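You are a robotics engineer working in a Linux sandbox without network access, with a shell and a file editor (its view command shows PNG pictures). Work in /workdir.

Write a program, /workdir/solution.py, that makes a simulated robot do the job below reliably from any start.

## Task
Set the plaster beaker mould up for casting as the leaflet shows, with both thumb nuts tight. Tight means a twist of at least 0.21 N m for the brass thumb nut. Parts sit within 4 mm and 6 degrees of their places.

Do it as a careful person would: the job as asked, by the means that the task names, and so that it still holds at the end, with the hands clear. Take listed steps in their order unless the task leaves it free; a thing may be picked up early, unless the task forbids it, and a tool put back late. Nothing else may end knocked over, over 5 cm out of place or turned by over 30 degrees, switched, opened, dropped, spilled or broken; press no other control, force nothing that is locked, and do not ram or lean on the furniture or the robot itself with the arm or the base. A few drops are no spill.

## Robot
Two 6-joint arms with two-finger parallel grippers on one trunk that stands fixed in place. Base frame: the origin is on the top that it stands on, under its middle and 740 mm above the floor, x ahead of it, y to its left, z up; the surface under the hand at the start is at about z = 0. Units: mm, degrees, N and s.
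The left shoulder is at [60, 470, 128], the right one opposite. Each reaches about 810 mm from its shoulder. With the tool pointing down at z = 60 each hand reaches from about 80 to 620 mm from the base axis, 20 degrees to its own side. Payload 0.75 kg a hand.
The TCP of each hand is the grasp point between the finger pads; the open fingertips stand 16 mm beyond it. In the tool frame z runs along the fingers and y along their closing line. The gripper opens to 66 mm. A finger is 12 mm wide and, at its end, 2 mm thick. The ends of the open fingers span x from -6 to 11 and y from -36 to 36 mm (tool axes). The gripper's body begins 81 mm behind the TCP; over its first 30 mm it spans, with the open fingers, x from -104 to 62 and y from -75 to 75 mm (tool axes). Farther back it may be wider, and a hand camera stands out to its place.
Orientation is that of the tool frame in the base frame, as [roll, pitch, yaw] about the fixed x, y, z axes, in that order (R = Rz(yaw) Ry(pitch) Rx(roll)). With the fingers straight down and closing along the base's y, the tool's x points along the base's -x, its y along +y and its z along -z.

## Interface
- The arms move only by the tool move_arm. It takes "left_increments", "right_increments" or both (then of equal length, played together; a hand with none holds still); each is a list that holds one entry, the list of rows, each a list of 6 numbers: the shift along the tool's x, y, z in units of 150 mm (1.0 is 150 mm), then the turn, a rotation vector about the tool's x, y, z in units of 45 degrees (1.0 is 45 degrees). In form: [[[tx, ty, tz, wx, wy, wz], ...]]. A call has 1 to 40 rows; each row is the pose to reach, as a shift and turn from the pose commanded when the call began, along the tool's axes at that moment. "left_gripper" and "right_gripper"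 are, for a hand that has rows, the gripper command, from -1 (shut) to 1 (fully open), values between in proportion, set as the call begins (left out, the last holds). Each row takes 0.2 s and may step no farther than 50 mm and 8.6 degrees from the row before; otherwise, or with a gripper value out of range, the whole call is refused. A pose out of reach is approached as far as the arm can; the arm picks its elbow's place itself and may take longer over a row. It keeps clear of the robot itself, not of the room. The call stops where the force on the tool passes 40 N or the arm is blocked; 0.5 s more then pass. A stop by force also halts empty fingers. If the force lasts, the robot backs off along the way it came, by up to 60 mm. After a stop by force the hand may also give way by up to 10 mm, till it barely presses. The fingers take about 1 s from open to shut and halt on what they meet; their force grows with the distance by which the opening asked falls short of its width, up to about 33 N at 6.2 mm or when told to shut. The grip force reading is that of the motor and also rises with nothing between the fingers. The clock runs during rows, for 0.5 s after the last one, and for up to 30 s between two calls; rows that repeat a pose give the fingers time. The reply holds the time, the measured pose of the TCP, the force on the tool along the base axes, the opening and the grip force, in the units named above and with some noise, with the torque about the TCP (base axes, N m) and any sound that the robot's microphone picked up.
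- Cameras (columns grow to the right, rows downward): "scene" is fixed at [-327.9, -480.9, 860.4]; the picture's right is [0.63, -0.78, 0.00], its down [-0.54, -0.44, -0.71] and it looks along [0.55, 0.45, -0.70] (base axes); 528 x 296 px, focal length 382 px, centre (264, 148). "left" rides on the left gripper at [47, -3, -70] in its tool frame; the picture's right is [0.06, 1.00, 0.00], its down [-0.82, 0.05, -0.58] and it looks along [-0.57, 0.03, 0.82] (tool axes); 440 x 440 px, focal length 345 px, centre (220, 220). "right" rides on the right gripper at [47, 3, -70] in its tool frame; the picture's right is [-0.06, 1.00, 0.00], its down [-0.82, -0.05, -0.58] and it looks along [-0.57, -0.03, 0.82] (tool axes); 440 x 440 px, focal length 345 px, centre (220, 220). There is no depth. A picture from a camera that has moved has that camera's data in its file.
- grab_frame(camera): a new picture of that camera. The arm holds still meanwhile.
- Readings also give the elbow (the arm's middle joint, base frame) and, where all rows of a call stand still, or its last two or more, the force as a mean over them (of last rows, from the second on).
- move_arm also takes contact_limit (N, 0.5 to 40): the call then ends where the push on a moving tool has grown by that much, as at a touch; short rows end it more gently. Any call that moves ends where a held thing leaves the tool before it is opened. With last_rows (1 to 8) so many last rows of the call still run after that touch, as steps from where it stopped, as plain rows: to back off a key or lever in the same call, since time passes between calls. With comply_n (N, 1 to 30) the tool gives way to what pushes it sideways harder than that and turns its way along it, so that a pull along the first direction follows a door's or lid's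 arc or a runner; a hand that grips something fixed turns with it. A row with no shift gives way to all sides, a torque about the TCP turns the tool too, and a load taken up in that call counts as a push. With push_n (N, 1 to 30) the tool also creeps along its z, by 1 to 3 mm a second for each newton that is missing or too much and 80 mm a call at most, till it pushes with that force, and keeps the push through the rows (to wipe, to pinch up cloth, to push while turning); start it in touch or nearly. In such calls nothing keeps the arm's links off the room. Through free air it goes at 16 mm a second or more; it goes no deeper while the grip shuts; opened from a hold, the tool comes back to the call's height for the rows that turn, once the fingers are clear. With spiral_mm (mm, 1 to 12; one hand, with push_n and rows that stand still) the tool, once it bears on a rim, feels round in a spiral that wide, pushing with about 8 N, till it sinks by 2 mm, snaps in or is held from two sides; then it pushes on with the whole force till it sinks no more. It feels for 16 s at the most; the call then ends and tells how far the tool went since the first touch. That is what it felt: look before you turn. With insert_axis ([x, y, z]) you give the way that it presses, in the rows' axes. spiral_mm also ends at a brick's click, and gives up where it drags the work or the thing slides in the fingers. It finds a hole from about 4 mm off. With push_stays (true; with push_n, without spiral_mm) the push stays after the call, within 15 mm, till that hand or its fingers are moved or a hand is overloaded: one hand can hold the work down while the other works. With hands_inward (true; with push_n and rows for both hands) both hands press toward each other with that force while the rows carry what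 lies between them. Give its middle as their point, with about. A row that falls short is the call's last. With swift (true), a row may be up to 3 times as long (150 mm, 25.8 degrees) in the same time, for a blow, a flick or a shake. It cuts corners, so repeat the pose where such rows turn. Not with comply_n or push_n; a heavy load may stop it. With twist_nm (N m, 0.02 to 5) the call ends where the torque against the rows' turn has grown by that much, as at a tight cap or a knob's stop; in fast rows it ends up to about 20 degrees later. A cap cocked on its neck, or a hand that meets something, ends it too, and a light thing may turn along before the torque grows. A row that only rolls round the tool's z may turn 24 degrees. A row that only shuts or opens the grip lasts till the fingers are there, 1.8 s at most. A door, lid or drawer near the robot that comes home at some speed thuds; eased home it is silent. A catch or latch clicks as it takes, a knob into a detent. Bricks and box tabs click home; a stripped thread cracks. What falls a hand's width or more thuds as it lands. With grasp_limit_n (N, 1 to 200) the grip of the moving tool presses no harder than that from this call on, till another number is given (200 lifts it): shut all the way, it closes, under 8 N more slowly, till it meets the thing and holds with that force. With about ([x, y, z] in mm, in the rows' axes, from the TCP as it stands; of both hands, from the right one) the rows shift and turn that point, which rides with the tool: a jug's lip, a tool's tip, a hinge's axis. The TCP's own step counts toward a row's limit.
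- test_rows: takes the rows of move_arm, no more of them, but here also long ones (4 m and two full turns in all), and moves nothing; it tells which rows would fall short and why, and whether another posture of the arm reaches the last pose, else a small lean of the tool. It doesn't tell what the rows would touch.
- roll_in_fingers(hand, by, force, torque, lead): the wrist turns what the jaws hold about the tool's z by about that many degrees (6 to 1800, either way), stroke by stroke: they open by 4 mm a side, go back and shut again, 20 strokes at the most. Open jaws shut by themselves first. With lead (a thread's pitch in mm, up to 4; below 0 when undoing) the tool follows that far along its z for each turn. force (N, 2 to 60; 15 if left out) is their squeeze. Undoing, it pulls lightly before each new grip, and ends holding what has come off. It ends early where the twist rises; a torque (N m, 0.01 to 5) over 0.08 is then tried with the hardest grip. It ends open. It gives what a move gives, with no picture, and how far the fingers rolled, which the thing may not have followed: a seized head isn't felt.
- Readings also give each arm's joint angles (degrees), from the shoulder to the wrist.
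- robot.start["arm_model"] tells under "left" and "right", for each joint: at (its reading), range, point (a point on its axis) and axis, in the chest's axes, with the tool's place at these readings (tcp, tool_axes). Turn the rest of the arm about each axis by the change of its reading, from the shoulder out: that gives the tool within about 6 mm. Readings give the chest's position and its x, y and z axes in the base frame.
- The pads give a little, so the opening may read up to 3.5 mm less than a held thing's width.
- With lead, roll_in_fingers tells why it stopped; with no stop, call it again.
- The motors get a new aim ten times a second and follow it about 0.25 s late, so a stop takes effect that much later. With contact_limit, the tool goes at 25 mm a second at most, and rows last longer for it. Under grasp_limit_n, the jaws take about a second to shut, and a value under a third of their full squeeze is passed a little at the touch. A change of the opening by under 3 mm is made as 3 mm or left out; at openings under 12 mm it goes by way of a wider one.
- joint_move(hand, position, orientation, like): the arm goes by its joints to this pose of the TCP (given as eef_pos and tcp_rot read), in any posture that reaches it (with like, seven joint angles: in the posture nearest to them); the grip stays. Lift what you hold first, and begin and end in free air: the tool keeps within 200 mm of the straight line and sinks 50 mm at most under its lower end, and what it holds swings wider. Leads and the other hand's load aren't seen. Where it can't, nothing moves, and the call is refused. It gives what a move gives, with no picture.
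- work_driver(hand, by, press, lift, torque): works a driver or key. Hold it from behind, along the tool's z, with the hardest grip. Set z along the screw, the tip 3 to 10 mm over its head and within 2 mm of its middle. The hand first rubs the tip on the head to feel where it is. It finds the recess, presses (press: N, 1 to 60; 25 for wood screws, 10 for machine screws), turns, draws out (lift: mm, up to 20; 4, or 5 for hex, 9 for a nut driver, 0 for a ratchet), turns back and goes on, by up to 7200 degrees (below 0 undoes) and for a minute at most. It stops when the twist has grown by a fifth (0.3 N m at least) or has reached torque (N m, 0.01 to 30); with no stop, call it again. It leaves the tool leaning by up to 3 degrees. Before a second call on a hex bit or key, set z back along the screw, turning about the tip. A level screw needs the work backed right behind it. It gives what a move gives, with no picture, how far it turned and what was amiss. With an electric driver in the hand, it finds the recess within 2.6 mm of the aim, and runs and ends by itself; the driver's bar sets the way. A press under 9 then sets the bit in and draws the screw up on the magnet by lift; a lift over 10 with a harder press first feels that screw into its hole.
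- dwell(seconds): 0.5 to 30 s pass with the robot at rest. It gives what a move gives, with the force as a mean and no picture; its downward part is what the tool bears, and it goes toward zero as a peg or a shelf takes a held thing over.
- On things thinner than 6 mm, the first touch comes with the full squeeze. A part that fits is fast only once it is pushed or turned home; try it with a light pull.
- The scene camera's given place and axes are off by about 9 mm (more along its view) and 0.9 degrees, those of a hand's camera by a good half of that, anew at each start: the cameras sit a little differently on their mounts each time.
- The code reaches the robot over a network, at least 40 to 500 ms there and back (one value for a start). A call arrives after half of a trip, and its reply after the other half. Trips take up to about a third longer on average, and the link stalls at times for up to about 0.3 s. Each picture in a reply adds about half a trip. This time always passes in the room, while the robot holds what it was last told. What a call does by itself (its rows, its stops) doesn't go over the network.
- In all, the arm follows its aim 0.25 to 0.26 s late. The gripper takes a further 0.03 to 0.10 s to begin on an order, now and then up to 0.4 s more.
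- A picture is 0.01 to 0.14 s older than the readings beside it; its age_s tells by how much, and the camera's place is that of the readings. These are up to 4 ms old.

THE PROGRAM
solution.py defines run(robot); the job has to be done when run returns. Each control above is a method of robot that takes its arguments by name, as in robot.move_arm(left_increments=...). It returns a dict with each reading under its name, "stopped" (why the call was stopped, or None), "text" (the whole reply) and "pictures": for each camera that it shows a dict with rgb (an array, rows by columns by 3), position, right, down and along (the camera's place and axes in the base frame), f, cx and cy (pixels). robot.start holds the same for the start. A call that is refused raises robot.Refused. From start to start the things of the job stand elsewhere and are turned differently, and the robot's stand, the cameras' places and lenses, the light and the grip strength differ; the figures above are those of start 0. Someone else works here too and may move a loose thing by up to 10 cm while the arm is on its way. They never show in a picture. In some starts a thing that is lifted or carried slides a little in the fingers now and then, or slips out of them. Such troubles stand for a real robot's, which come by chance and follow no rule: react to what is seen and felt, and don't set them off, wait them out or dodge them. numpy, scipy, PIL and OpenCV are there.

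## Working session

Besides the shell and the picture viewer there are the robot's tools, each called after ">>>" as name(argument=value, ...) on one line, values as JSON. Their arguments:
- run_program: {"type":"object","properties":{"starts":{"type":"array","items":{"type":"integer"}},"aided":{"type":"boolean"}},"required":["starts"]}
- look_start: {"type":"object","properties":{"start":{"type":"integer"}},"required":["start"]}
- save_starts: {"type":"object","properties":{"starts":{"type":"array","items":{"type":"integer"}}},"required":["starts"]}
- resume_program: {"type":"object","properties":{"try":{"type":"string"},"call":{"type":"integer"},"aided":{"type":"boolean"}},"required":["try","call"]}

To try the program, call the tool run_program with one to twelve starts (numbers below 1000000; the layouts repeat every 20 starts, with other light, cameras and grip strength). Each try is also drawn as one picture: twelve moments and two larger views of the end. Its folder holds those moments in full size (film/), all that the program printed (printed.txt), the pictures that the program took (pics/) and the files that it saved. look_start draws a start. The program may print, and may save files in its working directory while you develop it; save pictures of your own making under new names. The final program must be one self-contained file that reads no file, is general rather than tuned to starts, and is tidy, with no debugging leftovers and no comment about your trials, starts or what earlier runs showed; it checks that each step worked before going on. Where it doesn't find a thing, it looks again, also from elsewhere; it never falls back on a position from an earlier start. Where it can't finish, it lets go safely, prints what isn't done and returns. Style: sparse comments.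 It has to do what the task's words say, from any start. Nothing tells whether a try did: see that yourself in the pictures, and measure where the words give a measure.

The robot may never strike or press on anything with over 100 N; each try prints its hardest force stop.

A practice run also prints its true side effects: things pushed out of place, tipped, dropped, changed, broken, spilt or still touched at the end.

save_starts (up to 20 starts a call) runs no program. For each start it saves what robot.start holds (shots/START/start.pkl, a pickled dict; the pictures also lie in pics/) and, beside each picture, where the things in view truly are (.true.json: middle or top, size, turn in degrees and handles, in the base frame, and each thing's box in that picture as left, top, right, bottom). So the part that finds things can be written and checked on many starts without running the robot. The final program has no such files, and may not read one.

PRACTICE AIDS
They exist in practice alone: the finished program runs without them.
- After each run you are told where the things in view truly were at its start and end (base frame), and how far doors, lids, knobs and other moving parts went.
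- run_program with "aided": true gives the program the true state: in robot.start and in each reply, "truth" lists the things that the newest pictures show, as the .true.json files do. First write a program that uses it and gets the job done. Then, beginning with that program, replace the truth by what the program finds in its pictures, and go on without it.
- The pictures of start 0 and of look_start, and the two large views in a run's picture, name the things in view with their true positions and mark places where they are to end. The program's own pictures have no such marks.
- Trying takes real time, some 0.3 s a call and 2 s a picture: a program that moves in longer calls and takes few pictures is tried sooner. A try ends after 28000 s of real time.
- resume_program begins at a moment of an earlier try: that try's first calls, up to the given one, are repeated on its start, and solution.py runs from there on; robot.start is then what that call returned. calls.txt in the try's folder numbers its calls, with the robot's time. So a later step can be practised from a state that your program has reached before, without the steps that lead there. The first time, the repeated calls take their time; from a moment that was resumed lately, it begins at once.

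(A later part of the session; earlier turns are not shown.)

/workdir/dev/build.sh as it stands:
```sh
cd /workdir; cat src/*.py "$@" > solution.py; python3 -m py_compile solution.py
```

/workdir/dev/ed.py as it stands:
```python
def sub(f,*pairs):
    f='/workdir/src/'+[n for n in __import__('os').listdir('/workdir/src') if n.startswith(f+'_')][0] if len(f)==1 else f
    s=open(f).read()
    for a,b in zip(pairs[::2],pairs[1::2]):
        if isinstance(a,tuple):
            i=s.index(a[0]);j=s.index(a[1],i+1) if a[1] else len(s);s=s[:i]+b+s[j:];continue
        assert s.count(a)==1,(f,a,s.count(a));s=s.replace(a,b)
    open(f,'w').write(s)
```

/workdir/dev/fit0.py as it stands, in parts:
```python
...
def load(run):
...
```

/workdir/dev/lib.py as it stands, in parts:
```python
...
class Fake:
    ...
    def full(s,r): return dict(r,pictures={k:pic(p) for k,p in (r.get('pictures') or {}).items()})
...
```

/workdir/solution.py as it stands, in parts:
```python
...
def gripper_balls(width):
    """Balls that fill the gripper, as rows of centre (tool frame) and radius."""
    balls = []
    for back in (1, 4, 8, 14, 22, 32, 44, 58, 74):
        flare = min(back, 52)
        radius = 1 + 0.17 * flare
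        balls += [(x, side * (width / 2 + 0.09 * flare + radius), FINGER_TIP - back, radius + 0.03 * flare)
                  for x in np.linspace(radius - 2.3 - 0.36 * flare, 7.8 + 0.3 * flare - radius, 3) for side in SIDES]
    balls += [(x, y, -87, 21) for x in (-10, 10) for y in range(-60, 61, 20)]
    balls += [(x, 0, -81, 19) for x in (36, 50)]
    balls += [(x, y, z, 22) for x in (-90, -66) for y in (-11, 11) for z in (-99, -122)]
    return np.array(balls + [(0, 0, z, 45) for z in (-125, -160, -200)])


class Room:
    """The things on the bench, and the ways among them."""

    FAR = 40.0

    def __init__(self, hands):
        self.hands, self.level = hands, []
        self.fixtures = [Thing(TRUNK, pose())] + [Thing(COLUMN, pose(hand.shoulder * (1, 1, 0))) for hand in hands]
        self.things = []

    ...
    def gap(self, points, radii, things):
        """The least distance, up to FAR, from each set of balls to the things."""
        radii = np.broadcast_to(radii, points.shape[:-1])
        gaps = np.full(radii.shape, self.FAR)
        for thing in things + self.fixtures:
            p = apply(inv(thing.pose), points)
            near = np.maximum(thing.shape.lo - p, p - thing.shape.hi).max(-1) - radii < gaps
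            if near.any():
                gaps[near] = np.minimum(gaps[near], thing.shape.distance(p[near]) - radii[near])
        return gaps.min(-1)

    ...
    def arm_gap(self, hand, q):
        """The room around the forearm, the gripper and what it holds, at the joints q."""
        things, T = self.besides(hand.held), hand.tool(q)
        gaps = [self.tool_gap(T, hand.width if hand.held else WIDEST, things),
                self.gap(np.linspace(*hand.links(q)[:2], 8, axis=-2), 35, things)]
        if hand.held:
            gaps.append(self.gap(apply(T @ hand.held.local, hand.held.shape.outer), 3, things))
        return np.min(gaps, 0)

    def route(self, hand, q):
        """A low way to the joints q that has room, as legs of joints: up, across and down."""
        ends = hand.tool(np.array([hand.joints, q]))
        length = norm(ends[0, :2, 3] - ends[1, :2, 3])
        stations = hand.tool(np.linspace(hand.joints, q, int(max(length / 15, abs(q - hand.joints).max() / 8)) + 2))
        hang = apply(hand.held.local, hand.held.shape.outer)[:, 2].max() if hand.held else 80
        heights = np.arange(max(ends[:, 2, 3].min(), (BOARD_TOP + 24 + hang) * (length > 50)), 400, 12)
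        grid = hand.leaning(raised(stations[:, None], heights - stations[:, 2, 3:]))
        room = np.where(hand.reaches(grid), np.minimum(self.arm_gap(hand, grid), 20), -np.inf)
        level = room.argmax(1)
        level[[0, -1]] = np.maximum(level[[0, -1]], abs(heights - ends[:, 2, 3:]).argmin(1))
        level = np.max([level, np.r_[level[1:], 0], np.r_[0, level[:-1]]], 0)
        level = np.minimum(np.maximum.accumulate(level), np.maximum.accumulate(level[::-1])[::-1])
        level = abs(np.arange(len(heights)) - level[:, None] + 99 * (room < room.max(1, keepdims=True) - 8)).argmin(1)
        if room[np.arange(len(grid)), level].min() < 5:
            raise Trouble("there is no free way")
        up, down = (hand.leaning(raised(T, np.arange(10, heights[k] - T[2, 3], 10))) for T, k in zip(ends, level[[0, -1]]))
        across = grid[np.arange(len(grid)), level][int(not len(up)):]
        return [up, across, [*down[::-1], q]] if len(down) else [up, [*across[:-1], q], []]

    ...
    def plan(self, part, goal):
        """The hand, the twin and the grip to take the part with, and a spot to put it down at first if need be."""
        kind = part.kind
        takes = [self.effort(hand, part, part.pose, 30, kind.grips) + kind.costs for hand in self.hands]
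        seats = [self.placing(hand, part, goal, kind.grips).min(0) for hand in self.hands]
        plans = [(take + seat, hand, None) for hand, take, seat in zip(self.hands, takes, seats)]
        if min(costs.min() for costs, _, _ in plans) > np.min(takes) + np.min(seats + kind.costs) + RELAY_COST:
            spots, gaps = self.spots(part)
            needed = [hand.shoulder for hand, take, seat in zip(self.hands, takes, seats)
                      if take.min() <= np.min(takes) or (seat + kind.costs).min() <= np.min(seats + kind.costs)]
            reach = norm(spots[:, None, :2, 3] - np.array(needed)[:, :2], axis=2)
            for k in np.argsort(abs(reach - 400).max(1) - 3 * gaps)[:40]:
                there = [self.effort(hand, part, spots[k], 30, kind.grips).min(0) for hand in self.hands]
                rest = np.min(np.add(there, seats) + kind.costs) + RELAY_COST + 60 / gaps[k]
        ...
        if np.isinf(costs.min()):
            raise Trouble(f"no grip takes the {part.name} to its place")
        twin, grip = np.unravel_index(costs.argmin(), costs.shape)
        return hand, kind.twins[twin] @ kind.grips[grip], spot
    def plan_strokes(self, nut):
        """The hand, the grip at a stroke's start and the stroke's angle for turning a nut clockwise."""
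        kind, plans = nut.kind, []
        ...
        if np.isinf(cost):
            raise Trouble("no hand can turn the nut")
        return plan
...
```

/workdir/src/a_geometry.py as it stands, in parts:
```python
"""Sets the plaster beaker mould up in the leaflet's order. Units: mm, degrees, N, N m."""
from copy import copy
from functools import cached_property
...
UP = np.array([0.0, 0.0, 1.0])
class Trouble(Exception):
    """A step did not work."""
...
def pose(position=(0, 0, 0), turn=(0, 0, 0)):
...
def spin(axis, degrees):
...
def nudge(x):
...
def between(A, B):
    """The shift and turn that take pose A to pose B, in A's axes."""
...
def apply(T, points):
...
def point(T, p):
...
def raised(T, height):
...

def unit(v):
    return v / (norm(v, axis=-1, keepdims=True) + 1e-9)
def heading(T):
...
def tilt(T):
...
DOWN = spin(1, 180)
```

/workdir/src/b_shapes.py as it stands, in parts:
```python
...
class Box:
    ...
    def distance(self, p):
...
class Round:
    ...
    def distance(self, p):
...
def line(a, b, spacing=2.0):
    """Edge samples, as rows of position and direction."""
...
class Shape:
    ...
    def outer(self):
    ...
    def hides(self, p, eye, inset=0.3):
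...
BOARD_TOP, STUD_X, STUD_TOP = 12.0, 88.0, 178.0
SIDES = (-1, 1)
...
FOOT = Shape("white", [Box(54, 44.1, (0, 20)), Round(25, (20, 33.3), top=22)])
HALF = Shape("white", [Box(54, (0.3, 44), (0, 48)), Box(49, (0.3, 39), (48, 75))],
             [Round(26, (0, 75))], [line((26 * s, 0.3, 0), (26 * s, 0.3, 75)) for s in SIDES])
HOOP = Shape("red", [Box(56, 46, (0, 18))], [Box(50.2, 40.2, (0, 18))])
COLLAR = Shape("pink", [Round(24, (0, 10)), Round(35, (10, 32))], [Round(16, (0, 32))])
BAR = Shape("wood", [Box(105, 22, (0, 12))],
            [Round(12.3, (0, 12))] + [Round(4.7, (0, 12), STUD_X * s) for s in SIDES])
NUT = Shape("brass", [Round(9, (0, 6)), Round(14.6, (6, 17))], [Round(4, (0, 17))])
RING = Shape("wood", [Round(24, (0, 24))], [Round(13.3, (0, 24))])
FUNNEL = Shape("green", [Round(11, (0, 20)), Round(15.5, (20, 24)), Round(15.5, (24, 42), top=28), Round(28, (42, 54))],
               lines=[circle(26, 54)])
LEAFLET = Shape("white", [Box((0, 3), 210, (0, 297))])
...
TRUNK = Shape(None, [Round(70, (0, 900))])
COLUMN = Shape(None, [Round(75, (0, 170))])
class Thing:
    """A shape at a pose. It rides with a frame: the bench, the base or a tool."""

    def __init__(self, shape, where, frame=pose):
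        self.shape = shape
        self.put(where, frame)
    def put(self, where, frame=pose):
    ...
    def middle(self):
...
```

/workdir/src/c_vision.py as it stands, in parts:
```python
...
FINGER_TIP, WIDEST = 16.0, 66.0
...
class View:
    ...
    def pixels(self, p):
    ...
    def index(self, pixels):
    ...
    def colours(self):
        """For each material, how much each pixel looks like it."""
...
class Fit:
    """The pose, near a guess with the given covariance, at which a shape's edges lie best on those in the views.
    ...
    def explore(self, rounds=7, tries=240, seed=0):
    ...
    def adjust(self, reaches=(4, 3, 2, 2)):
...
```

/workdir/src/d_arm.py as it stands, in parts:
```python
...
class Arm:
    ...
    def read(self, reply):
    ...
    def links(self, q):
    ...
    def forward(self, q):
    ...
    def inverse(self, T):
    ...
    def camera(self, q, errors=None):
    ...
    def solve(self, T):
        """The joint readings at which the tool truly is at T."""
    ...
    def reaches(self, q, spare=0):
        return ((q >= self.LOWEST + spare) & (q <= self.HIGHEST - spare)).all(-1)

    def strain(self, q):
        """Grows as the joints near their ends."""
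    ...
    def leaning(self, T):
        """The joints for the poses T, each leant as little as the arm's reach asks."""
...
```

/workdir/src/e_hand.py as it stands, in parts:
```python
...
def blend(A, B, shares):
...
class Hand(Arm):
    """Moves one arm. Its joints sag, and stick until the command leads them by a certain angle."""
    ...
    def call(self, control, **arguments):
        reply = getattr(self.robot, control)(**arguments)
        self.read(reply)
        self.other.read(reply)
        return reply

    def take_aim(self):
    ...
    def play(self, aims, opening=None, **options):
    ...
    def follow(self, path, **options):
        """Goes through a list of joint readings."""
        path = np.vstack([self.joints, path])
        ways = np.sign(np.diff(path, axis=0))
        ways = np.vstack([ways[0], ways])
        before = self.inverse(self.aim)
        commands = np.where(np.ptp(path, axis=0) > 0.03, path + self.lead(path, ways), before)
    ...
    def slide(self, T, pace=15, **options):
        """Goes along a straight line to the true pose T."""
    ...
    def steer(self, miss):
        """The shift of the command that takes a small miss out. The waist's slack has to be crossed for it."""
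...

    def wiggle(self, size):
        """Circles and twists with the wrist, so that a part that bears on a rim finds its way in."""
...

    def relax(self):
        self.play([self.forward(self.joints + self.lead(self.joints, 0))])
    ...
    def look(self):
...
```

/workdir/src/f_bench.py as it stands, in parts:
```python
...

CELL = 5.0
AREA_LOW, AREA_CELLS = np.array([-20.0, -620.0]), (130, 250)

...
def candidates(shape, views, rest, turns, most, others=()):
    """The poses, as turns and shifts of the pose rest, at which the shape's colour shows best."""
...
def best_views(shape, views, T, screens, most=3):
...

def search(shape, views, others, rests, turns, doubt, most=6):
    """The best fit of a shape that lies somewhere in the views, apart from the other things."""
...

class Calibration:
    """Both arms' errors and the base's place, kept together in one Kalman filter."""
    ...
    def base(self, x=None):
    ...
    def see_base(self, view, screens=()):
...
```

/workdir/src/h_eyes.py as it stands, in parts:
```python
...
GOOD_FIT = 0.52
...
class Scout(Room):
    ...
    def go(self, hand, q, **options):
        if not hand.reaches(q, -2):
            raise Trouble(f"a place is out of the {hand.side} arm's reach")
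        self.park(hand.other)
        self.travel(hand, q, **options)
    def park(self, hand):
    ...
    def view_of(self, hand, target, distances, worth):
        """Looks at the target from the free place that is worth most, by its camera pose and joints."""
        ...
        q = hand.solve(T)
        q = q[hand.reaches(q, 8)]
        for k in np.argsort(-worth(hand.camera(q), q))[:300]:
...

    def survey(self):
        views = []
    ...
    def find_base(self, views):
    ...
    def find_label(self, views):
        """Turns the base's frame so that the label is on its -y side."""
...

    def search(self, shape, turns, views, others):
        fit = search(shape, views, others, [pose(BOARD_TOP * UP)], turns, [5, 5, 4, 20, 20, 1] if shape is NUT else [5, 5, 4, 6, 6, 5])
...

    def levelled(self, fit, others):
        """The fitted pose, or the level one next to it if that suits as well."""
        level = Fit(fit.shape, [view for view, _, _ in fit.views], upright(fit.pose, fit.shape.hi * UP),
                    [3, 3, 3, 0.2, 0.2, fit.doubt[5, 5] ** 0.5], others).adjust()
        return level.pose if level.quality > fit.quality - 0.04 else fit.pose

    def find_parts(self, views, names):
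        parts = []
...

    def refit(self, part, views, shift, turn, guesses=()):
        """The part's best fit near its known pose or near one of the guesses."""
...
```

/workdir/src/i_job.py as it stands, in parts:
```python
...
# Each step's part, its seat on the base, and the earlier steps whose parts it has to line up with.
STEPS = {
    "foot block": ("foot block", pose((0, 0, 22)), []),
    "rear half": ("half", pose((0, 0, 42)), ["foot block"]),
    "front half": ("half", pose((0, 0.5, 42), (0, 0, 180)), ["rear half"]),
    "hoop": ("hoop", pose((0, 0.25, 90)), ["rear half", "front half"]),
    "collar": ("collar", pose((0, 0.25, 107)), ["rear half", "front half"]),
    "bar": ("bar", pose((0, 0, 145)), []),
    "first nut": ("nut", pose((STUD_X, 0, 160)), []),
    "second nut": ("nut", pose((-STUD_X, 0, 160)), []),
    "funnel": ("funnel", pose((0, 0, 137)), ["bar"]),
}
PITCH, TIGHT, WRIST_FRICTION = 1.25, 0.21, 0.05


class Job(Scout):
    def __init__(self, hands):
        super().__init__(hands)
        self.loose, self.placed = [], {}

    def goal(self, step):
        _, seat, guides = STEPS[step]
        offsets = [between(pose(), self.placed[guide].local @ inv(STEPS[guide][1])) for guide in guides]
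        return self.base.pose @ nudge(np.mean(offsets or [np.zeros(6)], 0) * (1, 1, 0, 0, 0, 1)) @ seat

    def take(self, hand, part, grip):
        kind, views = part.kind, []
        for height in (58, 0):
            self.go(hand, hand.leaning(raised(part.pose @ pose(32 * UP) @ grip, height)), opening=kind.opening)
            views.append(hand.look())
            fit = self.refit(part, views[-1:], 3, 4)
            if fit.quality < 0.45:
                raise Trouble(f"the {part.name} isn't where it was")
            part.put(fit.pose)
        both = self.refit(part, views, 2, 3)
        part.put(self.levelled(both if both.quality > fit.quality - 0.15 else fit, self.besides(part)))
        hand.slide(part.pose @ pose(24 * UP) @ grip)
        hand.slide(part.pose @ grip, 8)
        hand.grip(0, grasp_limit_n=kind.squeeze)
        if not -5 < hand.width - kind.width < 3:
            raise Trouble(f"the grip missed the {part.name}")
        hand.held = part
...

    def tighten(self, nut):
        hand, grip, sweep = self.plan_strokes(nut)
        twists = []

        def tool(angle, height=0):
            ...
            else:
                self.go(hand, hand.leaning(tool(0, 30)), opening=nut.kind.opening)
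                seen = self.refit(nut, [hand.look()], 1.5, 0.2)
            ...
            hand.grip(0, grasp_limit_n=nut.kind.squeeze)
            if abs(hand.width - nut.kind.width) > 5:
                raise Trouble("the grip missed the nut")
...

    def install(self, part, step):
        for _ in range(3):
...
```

```bash
cd /workdir; cat > /tmp/d.py <<'EOF'
exec(open('/workdir/dev/lib.py').read())
O=pickle.load(open(sorted(glob.glob('/workdir/runs/*/extra.pkl'))[-1],'rb'))
for r in sorted({o[1] for o in O}):
  for m in sorted({o[0] for o in O}):
    X=[o[3] for o in O if o[0]==m and o[1]==r]
    print(r,m,'first',np.sqrt(np.mean([x[0,:2]**2 for x in X],0)),'mid',np.sqrt(np.mean(np.vstack([x[3:5,:2] for x in X])**2,0)),'end',np.sqrt(np.mean(np.vstack([x[-3:,:2] for x in X])**2,0)),'dz',np.hstack([np.diff(x[:,2]) for x in X]).std().round(2),np.hstack([np.diff(x[:,2]) for x in X]).max().round(1))
for o in O[1:2]+O[13:14]:
    print(o[:3]);print(np.c_[o[3][:,:3],o[3][:,3:9]-o[3][:,9:]])
EOF
python3 /tmp/d.py
```

```text
400 A first [0.5  0.56] mid [0.33 0.52] end [0.45 0.77] dz 0.78 4.1
400 B first [0.84 1.01] mid [0.28 0.24] end [0.56 0.27] dz 0.77 5.0
400 C first [0.72 1.01] mid [0.47 0.32] end [0.43 0.7 ] dz 0.64 3.6
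470 A first [0.58 0.57] mid [0.51 0.43] end [0.36 0.58] dz 0.97 4.9
470 B first [0.73 0.55] mid [0.4  0.33] end [0.35 0.45] dz 0.94 4.9
470 C first [0.83 0.68] mid [0.49 0.45] end [0.43 0.56] dz 0.8 4.1
500 A first [0.68 0.38] mid [0.52 0.34] end [0.47 0.32] dz 1.32 7.3
500 B first [0.6  1.34] mid [0.55 0.96] end [0.31 0.95] dz 1.14 5.8
500 C first [0.76 0.59] mid [0.33 1.23] end [0.43 0.66] dz 0.81 5.4
530 A first [0.58 0.9 ] mid [0.54 0.37] end [0.44 0.37] dz 1.15 5.5
530 B first [0.56 0.51] mid [0.58 0.43] end [0.49 0.42] dz 1.37 5.1
530 C first [0.4 0.6] mid [0.7  0.45] end [0.53 0.56] dz 1.23 7.5
('B', 530, 0)
[[  0.85  -0.11 -23.2   -0.16   2.77  -0.05  -0.11   0.38  -0.17]
 [  0.77  -0.21 -23.2   -0.15   2.85  -0.68  -0.11   0.98  -0.16]
 [ -0.95  -0.24 -19.4   -0.14   2.7   -0.16  -0.11   0.23  -0.15]
 [  0.3   -0.42 -17.7   -0.12   2.77  -0.43  -0.11   0.58  -0.13]
 [ -0.56  -0.54 -16.4    0.21   2.88  -0.86  -0.13   0.75   0.2 ]
 [ -0.57   0.22 -12.5    0.17   3.12  -1.03  -0.13   0.77   0.17]
 [  0.25   0.25  -9.7    0.17   2.76  -0.32  -0.13   0.28   0.16]
 [  0.54   0.31  -8.7    0.16   2.79  -0.66  -0.13   0.54   0.16]
 [ -0.3    0.31  -4.    -0.19   2.95  -0.53  -0.11   0.46  -0.09]
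 [ -0.06  -0.02  -1.    -0.18   2.7    0.02  -0.11  -0.04  -0.08]
 [  0.14  -0.07   1.8   -0.17   2.67   0.13  -0.11  -0.13  -0.07]]
('B', 470, 0)
[[ -0.51  -0.76 -23.9   -0.07   2.5   -0.13   0.1    0.08   0.14]
 [  0.07  -0.9  -21.7    0.27   2.39  -0.01   0.09  -0.01   0.37]
 [  0.54   0.41 -18.9    0.18   2.22   0.31   0.08  -0.25   0.39]
 [ -0.09  -0.49 -18.9   -0.1    2.19  -0.11   0.1    0.1    0.1 ]
 [  0.06  -0.51 -16.2    0.22   2.26  -0.19   0.09   0.19   0.32]
 [ -0.38  -0.63 -14.5    0.28   2.2   -0.24   0.08   0.11   0.38]
 [ -0.03   0.87 -10.9    0.15   2.26  -0.12   0.08   0.07   0.35]
 [ -0.08   1.02  -8.4   -0.28   2.21  -0.05   0.1   -0.05  -0.08]
 [ -0.07  -0.45  -6.2   -0.19   2.25  -0.18   0.1    0.03   0.01]
 [  0.08   0.23  -4.6    0.13   2.21  -0.27   0.09   0.08   0.33]
 [  0.23   0.23  -1.7    0.13   2.21  -0.2    0.09   0.03   0.33]
 [  0.57   0.14   1.3    0.14   2.08   0.1    0.09  -0.2    0.34]]
```

```bash
cd /workdir; cp -r src /tmp/src_021; cat > /tmp/e.py <<'EOF'
exec(open('/workdir/dev/ed.py').read())
sub('a','from copy import copy','from collections import Counter\nfrom copy import copy',
'''def unit(v):''','''def backed(T, length):
    return T @ pose(np.multiply.outer(length, -UP))


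def unit(v):''')
sub('b','Box(54, (0.3, 44), (0, 48)), Box(49, (0.3, 39), (48, 75))','Box(54, (0.4, 43.8), (0, 48.3)), Box(49.3, (0.4, 39), (48.3, 75))',
'line((26 * s, 0.3, 0), (26 * s, 0.3, 75))','line((26 * s, 0.4, 0), (26 * s, 0.4, 75))',
'[Box(56, 46, (0, 18))], [Box(50.2, 40.2, (0, 18))]','[Box(55.8, 45.7, (0.2, 17.8))], [Box(50.2, 40.2, (0.2, 17.8))]')
sub('d','''        return ((q >= self.LOWEST + spare) & (q <= self.HIGHEST - spare)).all(-1)''',
'''        return ((q >= self.LOWEST + spare * np.array([1, 1, 4, 1, 1, 1])) & (q <= self.HIGHEST - spare)).all(-1)''')
sub('e','''        reply = getattr(self.robot, control)(**arguments)
''','''        try:
            reply = getattr(self.robot, control)(**arguments)
        except self.robot.Refused as refusal:
            raise Trouble(f"a move was refused: {refusal}") from refusal
''','''        path = np.vstack([self.joints, path])
''','''        path = np.vstack([self.joints, path])
        if not self.reaches(path[-1], -2) or self.reaches(self.joints) and not self.reaches(path, -3).all():
            raise Trouble(f"a place is out of the {self.side} arm's reach")
''',('    def wiggle(','    def relax('),'''    def wiggle(self, size, down):
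        """Sinks while the wrist circles and twists, so that a part that bears on a rim finds its way in."""
        a = np.linspace(0, 4 * np.pi, 17)[1:]
        turns = np.c_[np.zeros((16, 3)), np.cos(a), np.sin(a), 1.6 * np.sin(1.5 * a)]
        turns *= np.degrees(size / self.hand) * np.minimum(1, 2 * np.sin(a / 4))[:, None]
        self.play(self.forward(self.inverse(raised(self.aim, -down * a / a[-1])) + turns))

    def lower(self, target, tip, entry, home, until, snug=False):
        """Steps down through the poses target(height), to the height until or till it bears on something.

        Above the height entry, the tool's point tip is kept on its way. Held up above the height home, it wiggles;
        with a snug part it does so all the way in.
        """
        heights, free, wiggles = [np.inf, np.inf], [self.force[2]], [3.5, 2.5, 2.2, 2] if snug else [4.5, 3, 1.8]
        for _ in range(70):
            height = (point(self.tool(), tip) - point(target(0), tip))[2]
            heights.append(height)
            bears = self.force[2] - np.median(free) > (1.5 if heights[-3] - height < 1.5 else 10)
            if height < until + 0.5 or bears and (height < home or not wiggles):
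                return
            if bears or snug and wiggles and home < height < entry + 2:
                self.wiggle(wiggles.pop(), 4.5 if snug else 1.5)
                continue
            moving = heights[-2] - height > 1
            free += [self.force[2]] * int(moving)
            down = 5 if home + 6 < height < entry - 6 else np.clip(height - until, 1.5, 2.5)
            miss = np.clip(point(target(height - down), tip) - point(self.tool(), tip), -2, 2)
            self.play([pose(self.steer(miss) * (moving and height > entry - 1) - down * UP) @ self.aim])

''')
sub('f','''def search(shape, views, others, rests, turns, doubt, most=6):''','''def hull(shape, views, others):
    """Over a grid of cubes, how far the views agree on the shape's colour where no other thing accounts for it."""
    cubes = np.float32(np.moveaxis(np.indices(CUBES), 0, -1) * CUBE + (*AREA_LOW, CUBE / 2))
    total, count = np.zeros((2, *CUBES), np.float32)
    for view in views:
        back, alike = np.float32(inv(view.camera)), view.colours[shape.colour].copy()
        for other in others:
            p, covered = apply(back @ other.pose, other.shape.outer), np.zeros(alike.shape, np.uint8)
            if (p[:, 2] > 30).sum() > 2:
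                cv2.fillConvexPoly(covered, cv2.convexHull(np.int32(view.pixels(p[p[:, 2] > 30]))), 1)
            if other.shape is LEAFLET or (alike * covered).sum() > 0.3 * covered.sum():
                alike[covered > 0] = np.minimum(alike[covered > 0], 0.45)
        p = cubes @ back[:3, :3].T + back[:3, 3]
        at = view.index(view.pixels(p))
        shown = view.free[at] & (p[..., 2] > 30)
        total, count = total + shown * alike[at], count + shown
    score = total / (count + 0.7)
    for other in others:
        score[score > 0.2] *= other.shape.distance(apply(inv(other.pose), cubes[score > 0.2])) > -1
    return cubes, score


def tumbled(shape, views, others, most):
    """The poses, any way up and at any height, at which the shape's colour shows best."""
    random = np.random.default_rng(0)
    cubes, score = hull(shape, views, others)
    padded, inner = np.pad(score, 1), shape.inner - shape.middle

    def merit(T):
        at = np.clip(np.rint((apply(T, inner) - cubes[0, 0, 0]) / CUBE), -1, CUBES).astype(int) + 1
        return padded[at[..., 0], at[..., 1], at[..., 2]].mean(-1)

    odds = np.float64(score.ravel()) ** 8 + 1e-12
    T = pose(cubes.reshape(-1, 3)[random.choice(len(odds), 6000, p=odds / odds.sum())],
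             Rotation.from_quat(random.normal(size=(6000, 4))).as_rotvec(degrees=True))
    T = T @ pose(-random.choice(inner, len(T)))
    T = T[np.argsort(-merit(T))[:300]]
    for size in np.geomspace(1, 0.15, 14):
        spread = size * np.repeat([shape.size / 20, 16], 3) * (np.arange(12) > 0)[:, None]
        tries = T[:, None] @ nudge(random.normal(size=(len(T), 12, 6)) * spread)
        T = tries[np.arange(len(T)), merit(tries).argmax(1)]
    merits, T, found = merit(T), T @ pose(-shape.middle), []
    least = max(0.3, 0.75 * merits.max())
    while len(found) < most and merits.max() > least:
        found.append(T[merits.argmax()])
        merits[shape.distance(apply(inv(found[-1]) @ T, shape.outer)).max(1) < 2 + shape.size / 25] = 0
    return found


def search(shape, views, others, rests, turns, doubt, most=6):''',
('def search(shape, views, others, rests','class Calibration'),'''def search(shape, views, others, turns, any_way=False):
    """The fits of a shape that lies somewhere in the views, apart from the other things, the best first."""
    found = candidates(shape, views, pose(BOARD_TOP * UP), turns, 6, others)
    guesses = [(T, seed) for score, T in found if score > 0.7 * found[0][0] for seed in range(2)]
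    guesses += [(T, 0) for T in (tumbled(shape, views, others, 24) if any_way else [])]
    doubt, fits = [5, 5, 4, 20, 20, 1] if shape is NUT else [5, 5, 4, 6, 6, 5], []
    for T, seed in guesses:
        chosen = best_views(shape, views, T, others)
        if chosen:
            fits.append(Fit(shape, chosen, T, doubt, others).explore(seed=seed).adjust())
    if any_way:
        for fit in sorted(fits, key=lambda fit: -fit.quality)[:6]:
            fits.append(Fit(shape, [view for view, _, _ in fit.views], fit.pose, doubt, others).explore().adjust())
    return sorted((fit for fit in fits if fit.count > shape.size), key=lambda fit: -fit.quality)


''','''AREA_LOW, AREA_CELLS = np.array([-20.0, -620.0]), (130, 250)''','''AREA_LOW, AREA_CELLS, CUBES = np.array([-20.0, -620.0]), (130, 250), (108, 208, 36)''','CELL = 5.0','CELL, CUBE = 5.0, 6.0')
EOF
python3 /tmp/e.py
cat > src/g_plan.py <<'EOF'
# ---------------------------------------------------------------- parts

HOVER, APPROACH, RELAY_COST = 10, 34, 12
FROM_BELOW, FROM_BESIDE = pose(), spin(0, 90)


class Pinch:
    """One way to grip a part. A place is the part's point at the fingers' point pad, and the tool's heading there."""

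    def __init__(self, places, width, opening, lean=36, pad=(2.7, 0, 11), facing=DOWN):
        self.width, self.opening = width, opening
        options = list(product(places, (0, 180), range(-lean, lean + 1, 6)))
        self.grips = np.array([pose(at) @ spin(2, turn) @ facing @ spin(2, roll) @ spin(1, lean) @ inv(pose(pad))
                               for (*at, turn), roll, lean in options])
        self.costs = np.array([(lean / 12) ** 2 + (point(spin(2, -turn), at)[0] / 15) ** 2
                               for (*at, turn), _, lean in options])


class Kind:
    """How a part is handled. The first pinch seats it, the others are for righting it.

    Entry is the height above its seat from which its neighbours guide it, drop that at which it is let go.
    Rests are the spans of tilt at which it may be laid down.
    """

    def __init__(self, shape, symmetry, pinches, entry, rests, drop=0, weight=0.5, squeeze=200):
        self.shape, self.pinches, self.rests = shape, pinches, rests
        self.entry, self.drop, self.weight, self.squeeze = entry, drop, weight, squeeze
        self.twins = spin(2, np.arange(symmetry) * 360 / symmetry)
        self.turns = np.arange(0, 360 / symmetry, 5) if symmetry <= 2 else np.zeros(1)


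KINDS = {
    "foot block": Kind(FOOT, 2, [Pinch([(0, 0, 27, turn) for turn in range(0, 180, 10)], 49, 66)],
                       8, [(0, 20)], weight=3.0),
    "half": Kind(HALF, 1, [Pinch([(0, 32.2, 69, 0)], 14, 34, 48, (2.4, 0, 3)),
                           Pinch([(38 * s, 5, 36, 180) for s in SIDES], 29, 46, 48, facing=FROM_BESIDE)]
                 + [Pinch([(44 * s, 22, 34, 0)], 44, 60, 48, facing=spin(1, -90 * s)) for s in SIDES],
                 13, [(0, 14), (80, 100)], weight=2.8),
    "hoop": Kind(HOOP, 2, [Pinch([(x, 43, 13, 0) for x in (-20, 0, 20)] + [(53, y, 13, 90) for y in (-24, 0, 24)], 6, 22),
                           Pinch([(0, 42, 9, 0), (52, 0, 9, -90)], 18, 36, facing=FROM_BESIDE)],
                 30, [(0, 58)], drop=17.5),
    "collar": Kind(COLLAR, 24, [Pinch([(0, 24.2, 28, 0)], 21, 37, 48, (2.5, 0, 6)),
                                Pinch([(0, 0, 3, 0)], 48, 64, 54, (2.7, 0, 13), FROM_BELOW)],
                   10, [(0, 25), (80, 103)], weight=1.4),
    "bar": Kind(BAR, 2, [Pinch([(x, 0, 7.5, 0) for x in range(0, 46, 15)], 44, 60),
                         Pinch([(0, 17, 6, 0)], 12, 30, facing=FROM_BESIDE)], 33, [(0, 58)]),
    "nut": Kind(NUT, 24, [Pinch([(0, 0, 11.5, 0)], 29, 44, 60, (0, 0, 9)),
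                          Pinch([(0, 0, 9, 0)], 29, 44, 54, (2.7, 0, 12), FROM_BELOW)], 18, [(0, 25), (80, 103)]),
    "funnel": Kind(FUNNEL, 24, [Pinch([(0, 0, 46, 0)], 56, 66, 48), Pinch([(0, 0, 10, 0)], 22, 40, 60, facing=FROM_BELOW)],
                   20, [(0, 7), (66, 110)], squeeze=10),
}


class Part(Thing):
    def __init__(self, name):
        self.name, self.kind, self.lost = name, KINDS[name], True
        self.pinch = self.kind.pinches[0]
        super().__init__(self.kind.shape, pose(-1000 * UP))

    def found(self, where):
        if self.shape in (HOOP, BAR) and tilt(where) > 90:
            where = where @ pose(2 * self.shape.middle) @ spin(0, 180)
        self.put(where)
        self.lost = False

    def nearest_twin(self, goal):
        """Its pose, turned within its symmetry as near to the goal as it comes."""
        turn, period = heading(inv(self.pose) @ goal), 360 / len(self.kind.twins)
        return self.pose @ spin(2, turn if period < 180 else period * round(turn / period))


# ---------------------------------------------------------------- planning

def gripper_balls(width):
    """Balls that fill the gripper, as rows of centre (tool frame) and radius."""
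    balls = []
    for back in (1, 4, 8, 14, 22, 32, 44, 58, 74):
        flare = min(back, 52)
        radius = 1 + 0.17 * flare
        balls += [(x, side * (width / 2 + 0.09 * flare + radius), FINGER_TIP - back, radius + 0.03 * flare)
                  for x in np.linspace(radius - 2.3 - 0.36 * flare, 7.8 + 0.3 * flare - radius, 3) for side in SIDES]
    balls += [(x, y, -87, 21) for x in (-10, 10) for y in range(-60, 61, 20)]
    balls += [(x, 0, -81, 19) for x in (36, 50)]
    balls += [(x, y, z, 22) for x in (-90, -66) for y in (-11, 11) for z in (-99, -122)]
    return np.array(balls + [(0, 0, z, 45) for z in (-125, -160, -200)])


class Room:
    """The things on the bench, and the ways among them."""

    FAR = 40.0

    def __init__(self, hands):
        self.hands, self.level = hands, []
        self.fixtures = [Thing(TRUNK, pose())] + [Thing(COLUMN, pose(hand.shoulder * (1, 1, 0))) for hand in hands]
        self.things = []

    def besides(self, *things):
        return [thing for thing in self.things if thing not in things and not thing.lost]

    def gap(self, points, radii, things):
        """The least distance, up to FAR, from each set of balls to the things."""
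        radii = np.broadcast_to(radii, points.shape[:-1])
        gaps = np.full(radii.shape, self.FAR)
        for thing in things + self.fixtures:
            p = apply(inv(thing.pose), points)
            near = np.maximum(thing.shape.lo - p, p - thing.shape.hi).max(-1) - radii < gaps
            if near.any():
                gaps[near] = np.minimum(gaps[near], thing.shape.distance(p[near]) - radii[near])
        return gaps.min(-1)

    def tool_gap(self, T, width, things, floor=0):
        balls = gripper_balls(width)
        points = apply(T, balls[:, :3])
        above = points[..., 2] - balls[:, 3]
        above = np.where(balls[:, 2] < -10, above - BOARD_TOP, self.FAR * (above > floor))
        return np.minimum(self.gap(points, balls[:, 3], things), above.min(-1))

    def arm_gap(self, hand, q):
        """The room around the forearm, the gripper and what it holds, at the joints q."""
        things, T = self.besides(hand.held), hand.tool(q)
        gaps = [self.tool_gap(T, hand.width if hand.held else WIDEST, things),
                self.gap(np.linspace(*hand.links(q)[:2], 8, axis=-2), 35, things)]
        if hand.held:
            gaps.append(self.gap(apply(T @ hand.held.local, hand.held.shape.outer), 3, things))
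        return np.min(gaps, 0)

    def detour(self, hand, stations):
        """The stations of a carry, shifted sideways so that the part passes beside other things and not over them."""
        part, way = hand.held, (stations[-1] - stations[0])[:3, 3] * (1, 1, 0)
        shifts, aside = np.arange(-180, 181, 15), unit(np.cross(UP, way))
        T = pose(np.outer(shifts, aside)) @ stations[:, None]
        outline = apply(T @ part.local, part.shape.outer)
        outline[..., 2] += BOARD_TOP - outline[..., 2].min(-1, keepdims=True)
        beyond = np.maximum(np.min(self.level, 0) - T[..., :2, 3], T[..., :2, 3] - np.max(self.level, 0)).max(-1)
        prices = 1 + 8 * step(self.gap(outline, 0, self.besides(part)), 28, 0) ** 2 + 30 * step(beyond, 30, 150) ** 2 \
            + 30 * ~hand.reaches(hand.solve(T), 1)
        change = abs(shifts[:, None] - shifts)
        strides = np.hypot(norm(way) / len(stations), change) + 1e4 * (change > 30)
        totals, choices = 1e6 * abs(shifts), []
        for price in prices[1:]:
            costs = totals + strides * price[:, None]
            totals, choices = costs.min(1), [costs.argmin(1)] + choices
        chosen = [len(shifts) // 2]
        for choice in choices:
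            chosen.insert(0, choice[chosen[0]])
        smooth = np.r_[0, np.convolve(shifts[chosen], (0.25, 0.5, 0.25), "valid"), 0]
        return pose(np.outer(smooth, aside)) @ stations

    def route(self, hand, q, roundabout=True):
        """A low way to the joints q that has room, as legs of joints: up, across and down."""
        ends = hand.tool(np.array([hand.joints, q]))
        length = norm(ends[0, :2, 3] - ends[1, :2, 3])
        stations = hand.tool(np.linspace(hand.joints, q, int(max(length / 15, abs(q - hand.joints).max() / 8)) + 2))
        roundabout = roundabout and hand.held and length > 80
        stations = self.detour(hand, stations) if roundabout else stations
        hang = apply(hand.held.local, hand.held.shape.outer) @ -stations[:, 2, :3].T if hand.held else 80
        heights = np.arange(max(ends[:, 2, 3].min(), (BOARD_TOP + 22 + np.max(hang)) * (length > 50)), 400, 12)
        grid = hand.leaning(raised(stations[:, None], heights - stations[:, 2, 3:]))
        room = np.where(hand.reaches(grid), np.minimum(self.arm_gap(hand, grid), 20), -np.inf)
        level = room.argmax(1)
        level[[0, -1]] = np.maximum(level[[0, -1]], abs(heights - ends[:, 2, 3:]).argmin(1))
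        level = np.max([level, np.r_[level[1:], 0], np.r_[0, level[:-1]]], 0)
        level = np.minimum(np.maximum.accumulate(level), np.maximum.accumulate(level[::-1])[::-1])
        level = abs(np.arange(len(heights)) - level[:, None] + 99 * (room < room.max(1, keepdims=True) - 8)).argmin(1)
        if room[np.arange(len(grid)), level].min() < 5:
            if roundabout:
                return self.route(hand, q, False)
            raise Trouble("there is no free way")
        up, down = (hand.leaning(raised(T, np.arange(10, heights[k] - T[2, 3], 10)))
                    for T, k in zip(ends, level[[0, -1]]))
        across = grid[np.arange(len(grid)), level][int(not len(up)):]
        return [up, across, [*down[::-1], q]] if len(down) else [up, [*across[:-1], q], []]

    def effort(self, hand, part, T, opening, rise=30, floor=BOARD_TOP, spare=3):
        """What it costs to hold the part with the tool at the poses T; infinite where it can't be done."""
        q, high = hand.solve(T), hand.solve(raised(T, rise))
        able = hand.reaches(q, spare) & hand.reaches(high, spare) & hand.reaches(hand.solve(backed(T, APPROACH))) \
            & (T[..., 2, 2] < -0.4)
        costs = np.full(able.shape, np.inf)
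        if able.any():
            T = T[able]
            ways = np.array([T, raised(T, 15), raised(T, 35), *raised(backed(T, APPROACH), [[0], [30], [60], [95]])])
            gaps = self.tool_gap(ways, opening, self.besides(part), floor)
            gap = np.minimum(gaps[0] + 1.5, gaps[1:].min(0)) + 3 - spare
            costs[able] = np.where(gap > 1, 30 / np.maximum(gap, 1), np.inf) + hand.strain(high[able]) \
                + (tilt(T @ DOWN) / 25) ** 2 + (5 * T[:, 2, 1]) ** 2
        return costs

    def taking(self, hand, part, where, pinch):
        """The effort of taking the part at that pose, by twin and grip."""
        floor = min(apply(where, part.shape.outer)[:, 2].min(), BOARD_TOP)
        return self.effort(hand, part, where @ part.kind.twins[:, None] @ pinch.grips, pinch.opening, floor=floor)

    def seating(self, hand, part, goal, grips, spare=3):
        """The effort of seating the part, by twin and grip."""
        kind = part.kind
        T = raised(goal, kind.drop) @ kind.twins[:, None] @ grips
        return self.effort(hand, part, T, kind.pinches[0].opening, kind.entry + HOVER - kind.drop, spare=spare)

    def spots(self, part, turns, hands, most):
        """Free poses on the level board for the part, turned as given, with what their lack of room costs."""
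        board = cv2.convexHull(np.float32(self.level))
        grid = product(*(np.arange(lo, hi, 25) for lo, hi in zip(board.min(0)[0], board.max(0)[0])))
        inside = [(x, y, BOARD_TOP) for x, y in grid if cv2.pointPolygonTest(board, (float(x), float(y)), True) > 10]
        outline = apply(turns, part.shape.outer)
        poses = pose(np.reshape(inside, (-1, 1, 3)) - np.c_[outline.mean(1)[:, :2], outline[..., 2].min(1)]) @ turns
        poses = poses.reshape(-1, 4, 4)
        gaps = self.gap(apply(poses, np.vstack([part.shape.outer, part.shape.middle])), 0, self.besides(part))
        reach = norm(poses[:, None, :2, 3] - [hand.shoulder[:2] for hand in hands], axis=2)
        best = np.argsort(abs(reach - 400).max(1) - 3 * gaps)
        best = best[gaps[best] > 12][:most]
        return poses[best], 60 / gaps[best]

    def laying(self, hand, part, grip, opening, steepest=180):
        """The cost and the pose of laying the part down in that grip, as nearly upright as can be."""
        sways = (-36, 0, 36) if part.shape in (HOOP, BAR) else (0,)
        turn, sway, lean = np.array(list(product(range(0, 360, 30), sways, range(-60, 61, 3)))).T
        turns = spin(2, turn) @ DOWN @ spin(0, sway) @ spin(1, lean) @ inv(grip)
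        turns = turns[np.any([(lo <= tilt(turns)) & (tilt(turns) <= min(hi, steepest)) for lo, hi in part.kind.rests], 0)]
        spots, costs = self.spots(part, turns, [hand], 5 * len(turns))
        costs = costs + self.effort(hand, part, spots @ grip, opening) + tilt(spots) / 2
        return (costs.min(), spots[costs.argmin()]) if len(spots) else (np.inf, None)

    def plan(self, part, goal):
        """The hand, the pinch and the grip to take the part with, and a spot to lay it on at first if need be."""
        kind, pinch = part.kind, part.kind.pinches[0]
        takes = [self.taking(hand, part, part.pose, pinch) + pinch.costs for hand in self.hands]
        seats = [self.seating(hand, part, goal, pinch.grips).min(0) for hand in self.hands]
        plans = [(take + seat, hand, pinch, None) for hand, take, seat in zip(self.hands, takes, seats)]

        def best():
            return min(plans, key=lambda plan: plan[0].min())

        if best()[0].min() > np.min(takes) + np.min(seats + pinch.costs) + RELAY_COST:
            needed = [hand for hand, take, seat in zip(self.hands, takes, seats)
                      if take.min() <= np.min(takes) or (seat + pinch.costs).min() <= np.min(seats + pinch.costs)]
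            for spot, cramp in zip(*self.spots(part, spin(2, kind.turns[::6]), needed, 40)):
                there = [self.taking(hand, part, spot, pinch).min(0) for hand in self.hands]
                rest = np.min(np.add(there, seats) + pinch.costs) + RELAY_COST + cramp
                plans += [(take + put + rest, hand, pinch, spot) for hand, take, put in zip(self.hands, takes, there)]
        if best()[0].min() > 5 * RELAY_COST:
            for hand, pinch in product(self.hands, kind.pinches):
                take = self.taking(hand, part, part.pose, pinch) + pinch.costs
                for k in np.flatnonzero(np.isfinite(take.min(0))):
                    cost, spot = self.laying(hand, part, pinch.grips[k], pinch.opening, max(tilt(part.pose) - 30, 4))
                    only = np.where(np.arange(len(pinch.grips)) == k, cost + 2 * RELAY_COST, np.inf)
                    plans.append((take + only, hand, pinch, spot))
        costs, hand, pinch, spot = best()
        if np.isinf(costs.min()):
            raise Trouble(f"no grip takes the {part.name} to its place")
        twin, grip = np.unravel_index(costs.argmin(), costs.shape)
        return hand, pinch, kind.twins[twin] @ pinch.grips[grip], spot

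    def plan_strokes(self, nut):
        """The hand, the grip at a stroke's start and the stroke's angle for turning a nut clockwise."""
        twins, pinch, plans = nut.kind.twins, nut.kind.pinches[0], []
        T = nut.pose @ twins[:, None] @ pinch.grips
        for hand, steps in product(self.hands, (12, 8, 6)):
            costs, roll = self.effort(hand, nut, T, pinch.opening, 20, spare=2) + pinch.costs, hand.solve(T)[..., 5]
            costs = np.mean([np.roll(costs, k, 0) for k in range(steps + 1)], 0) + 60 / steps
            costs[np.roll(roll, steps, 0) < roll] = np.inf
            twin, grip = np.unravel_index(costs.argmin(), costs.shape)
            plans.append((costs.min(), hand, twins[twin] @ pinch.grips[grip], steps * 360 / len(twins)))
        cost, *plan = min(plans, key=lambda plan: plan[0])
        if np.isinf(cost):
            raise Trouble("no hand can turn the nut")
        return plan


EOF
cat > /tmp/e.py <<'EOF'
exec(open('/workdir/dev/ed.py').read())
sub('b','''    def __init__(self, shape, where, frame=pose):
        self.shape = shape''','''    lost = False

    def __init__(self, shape, where, frame=pose):
        self.shape = shape''')
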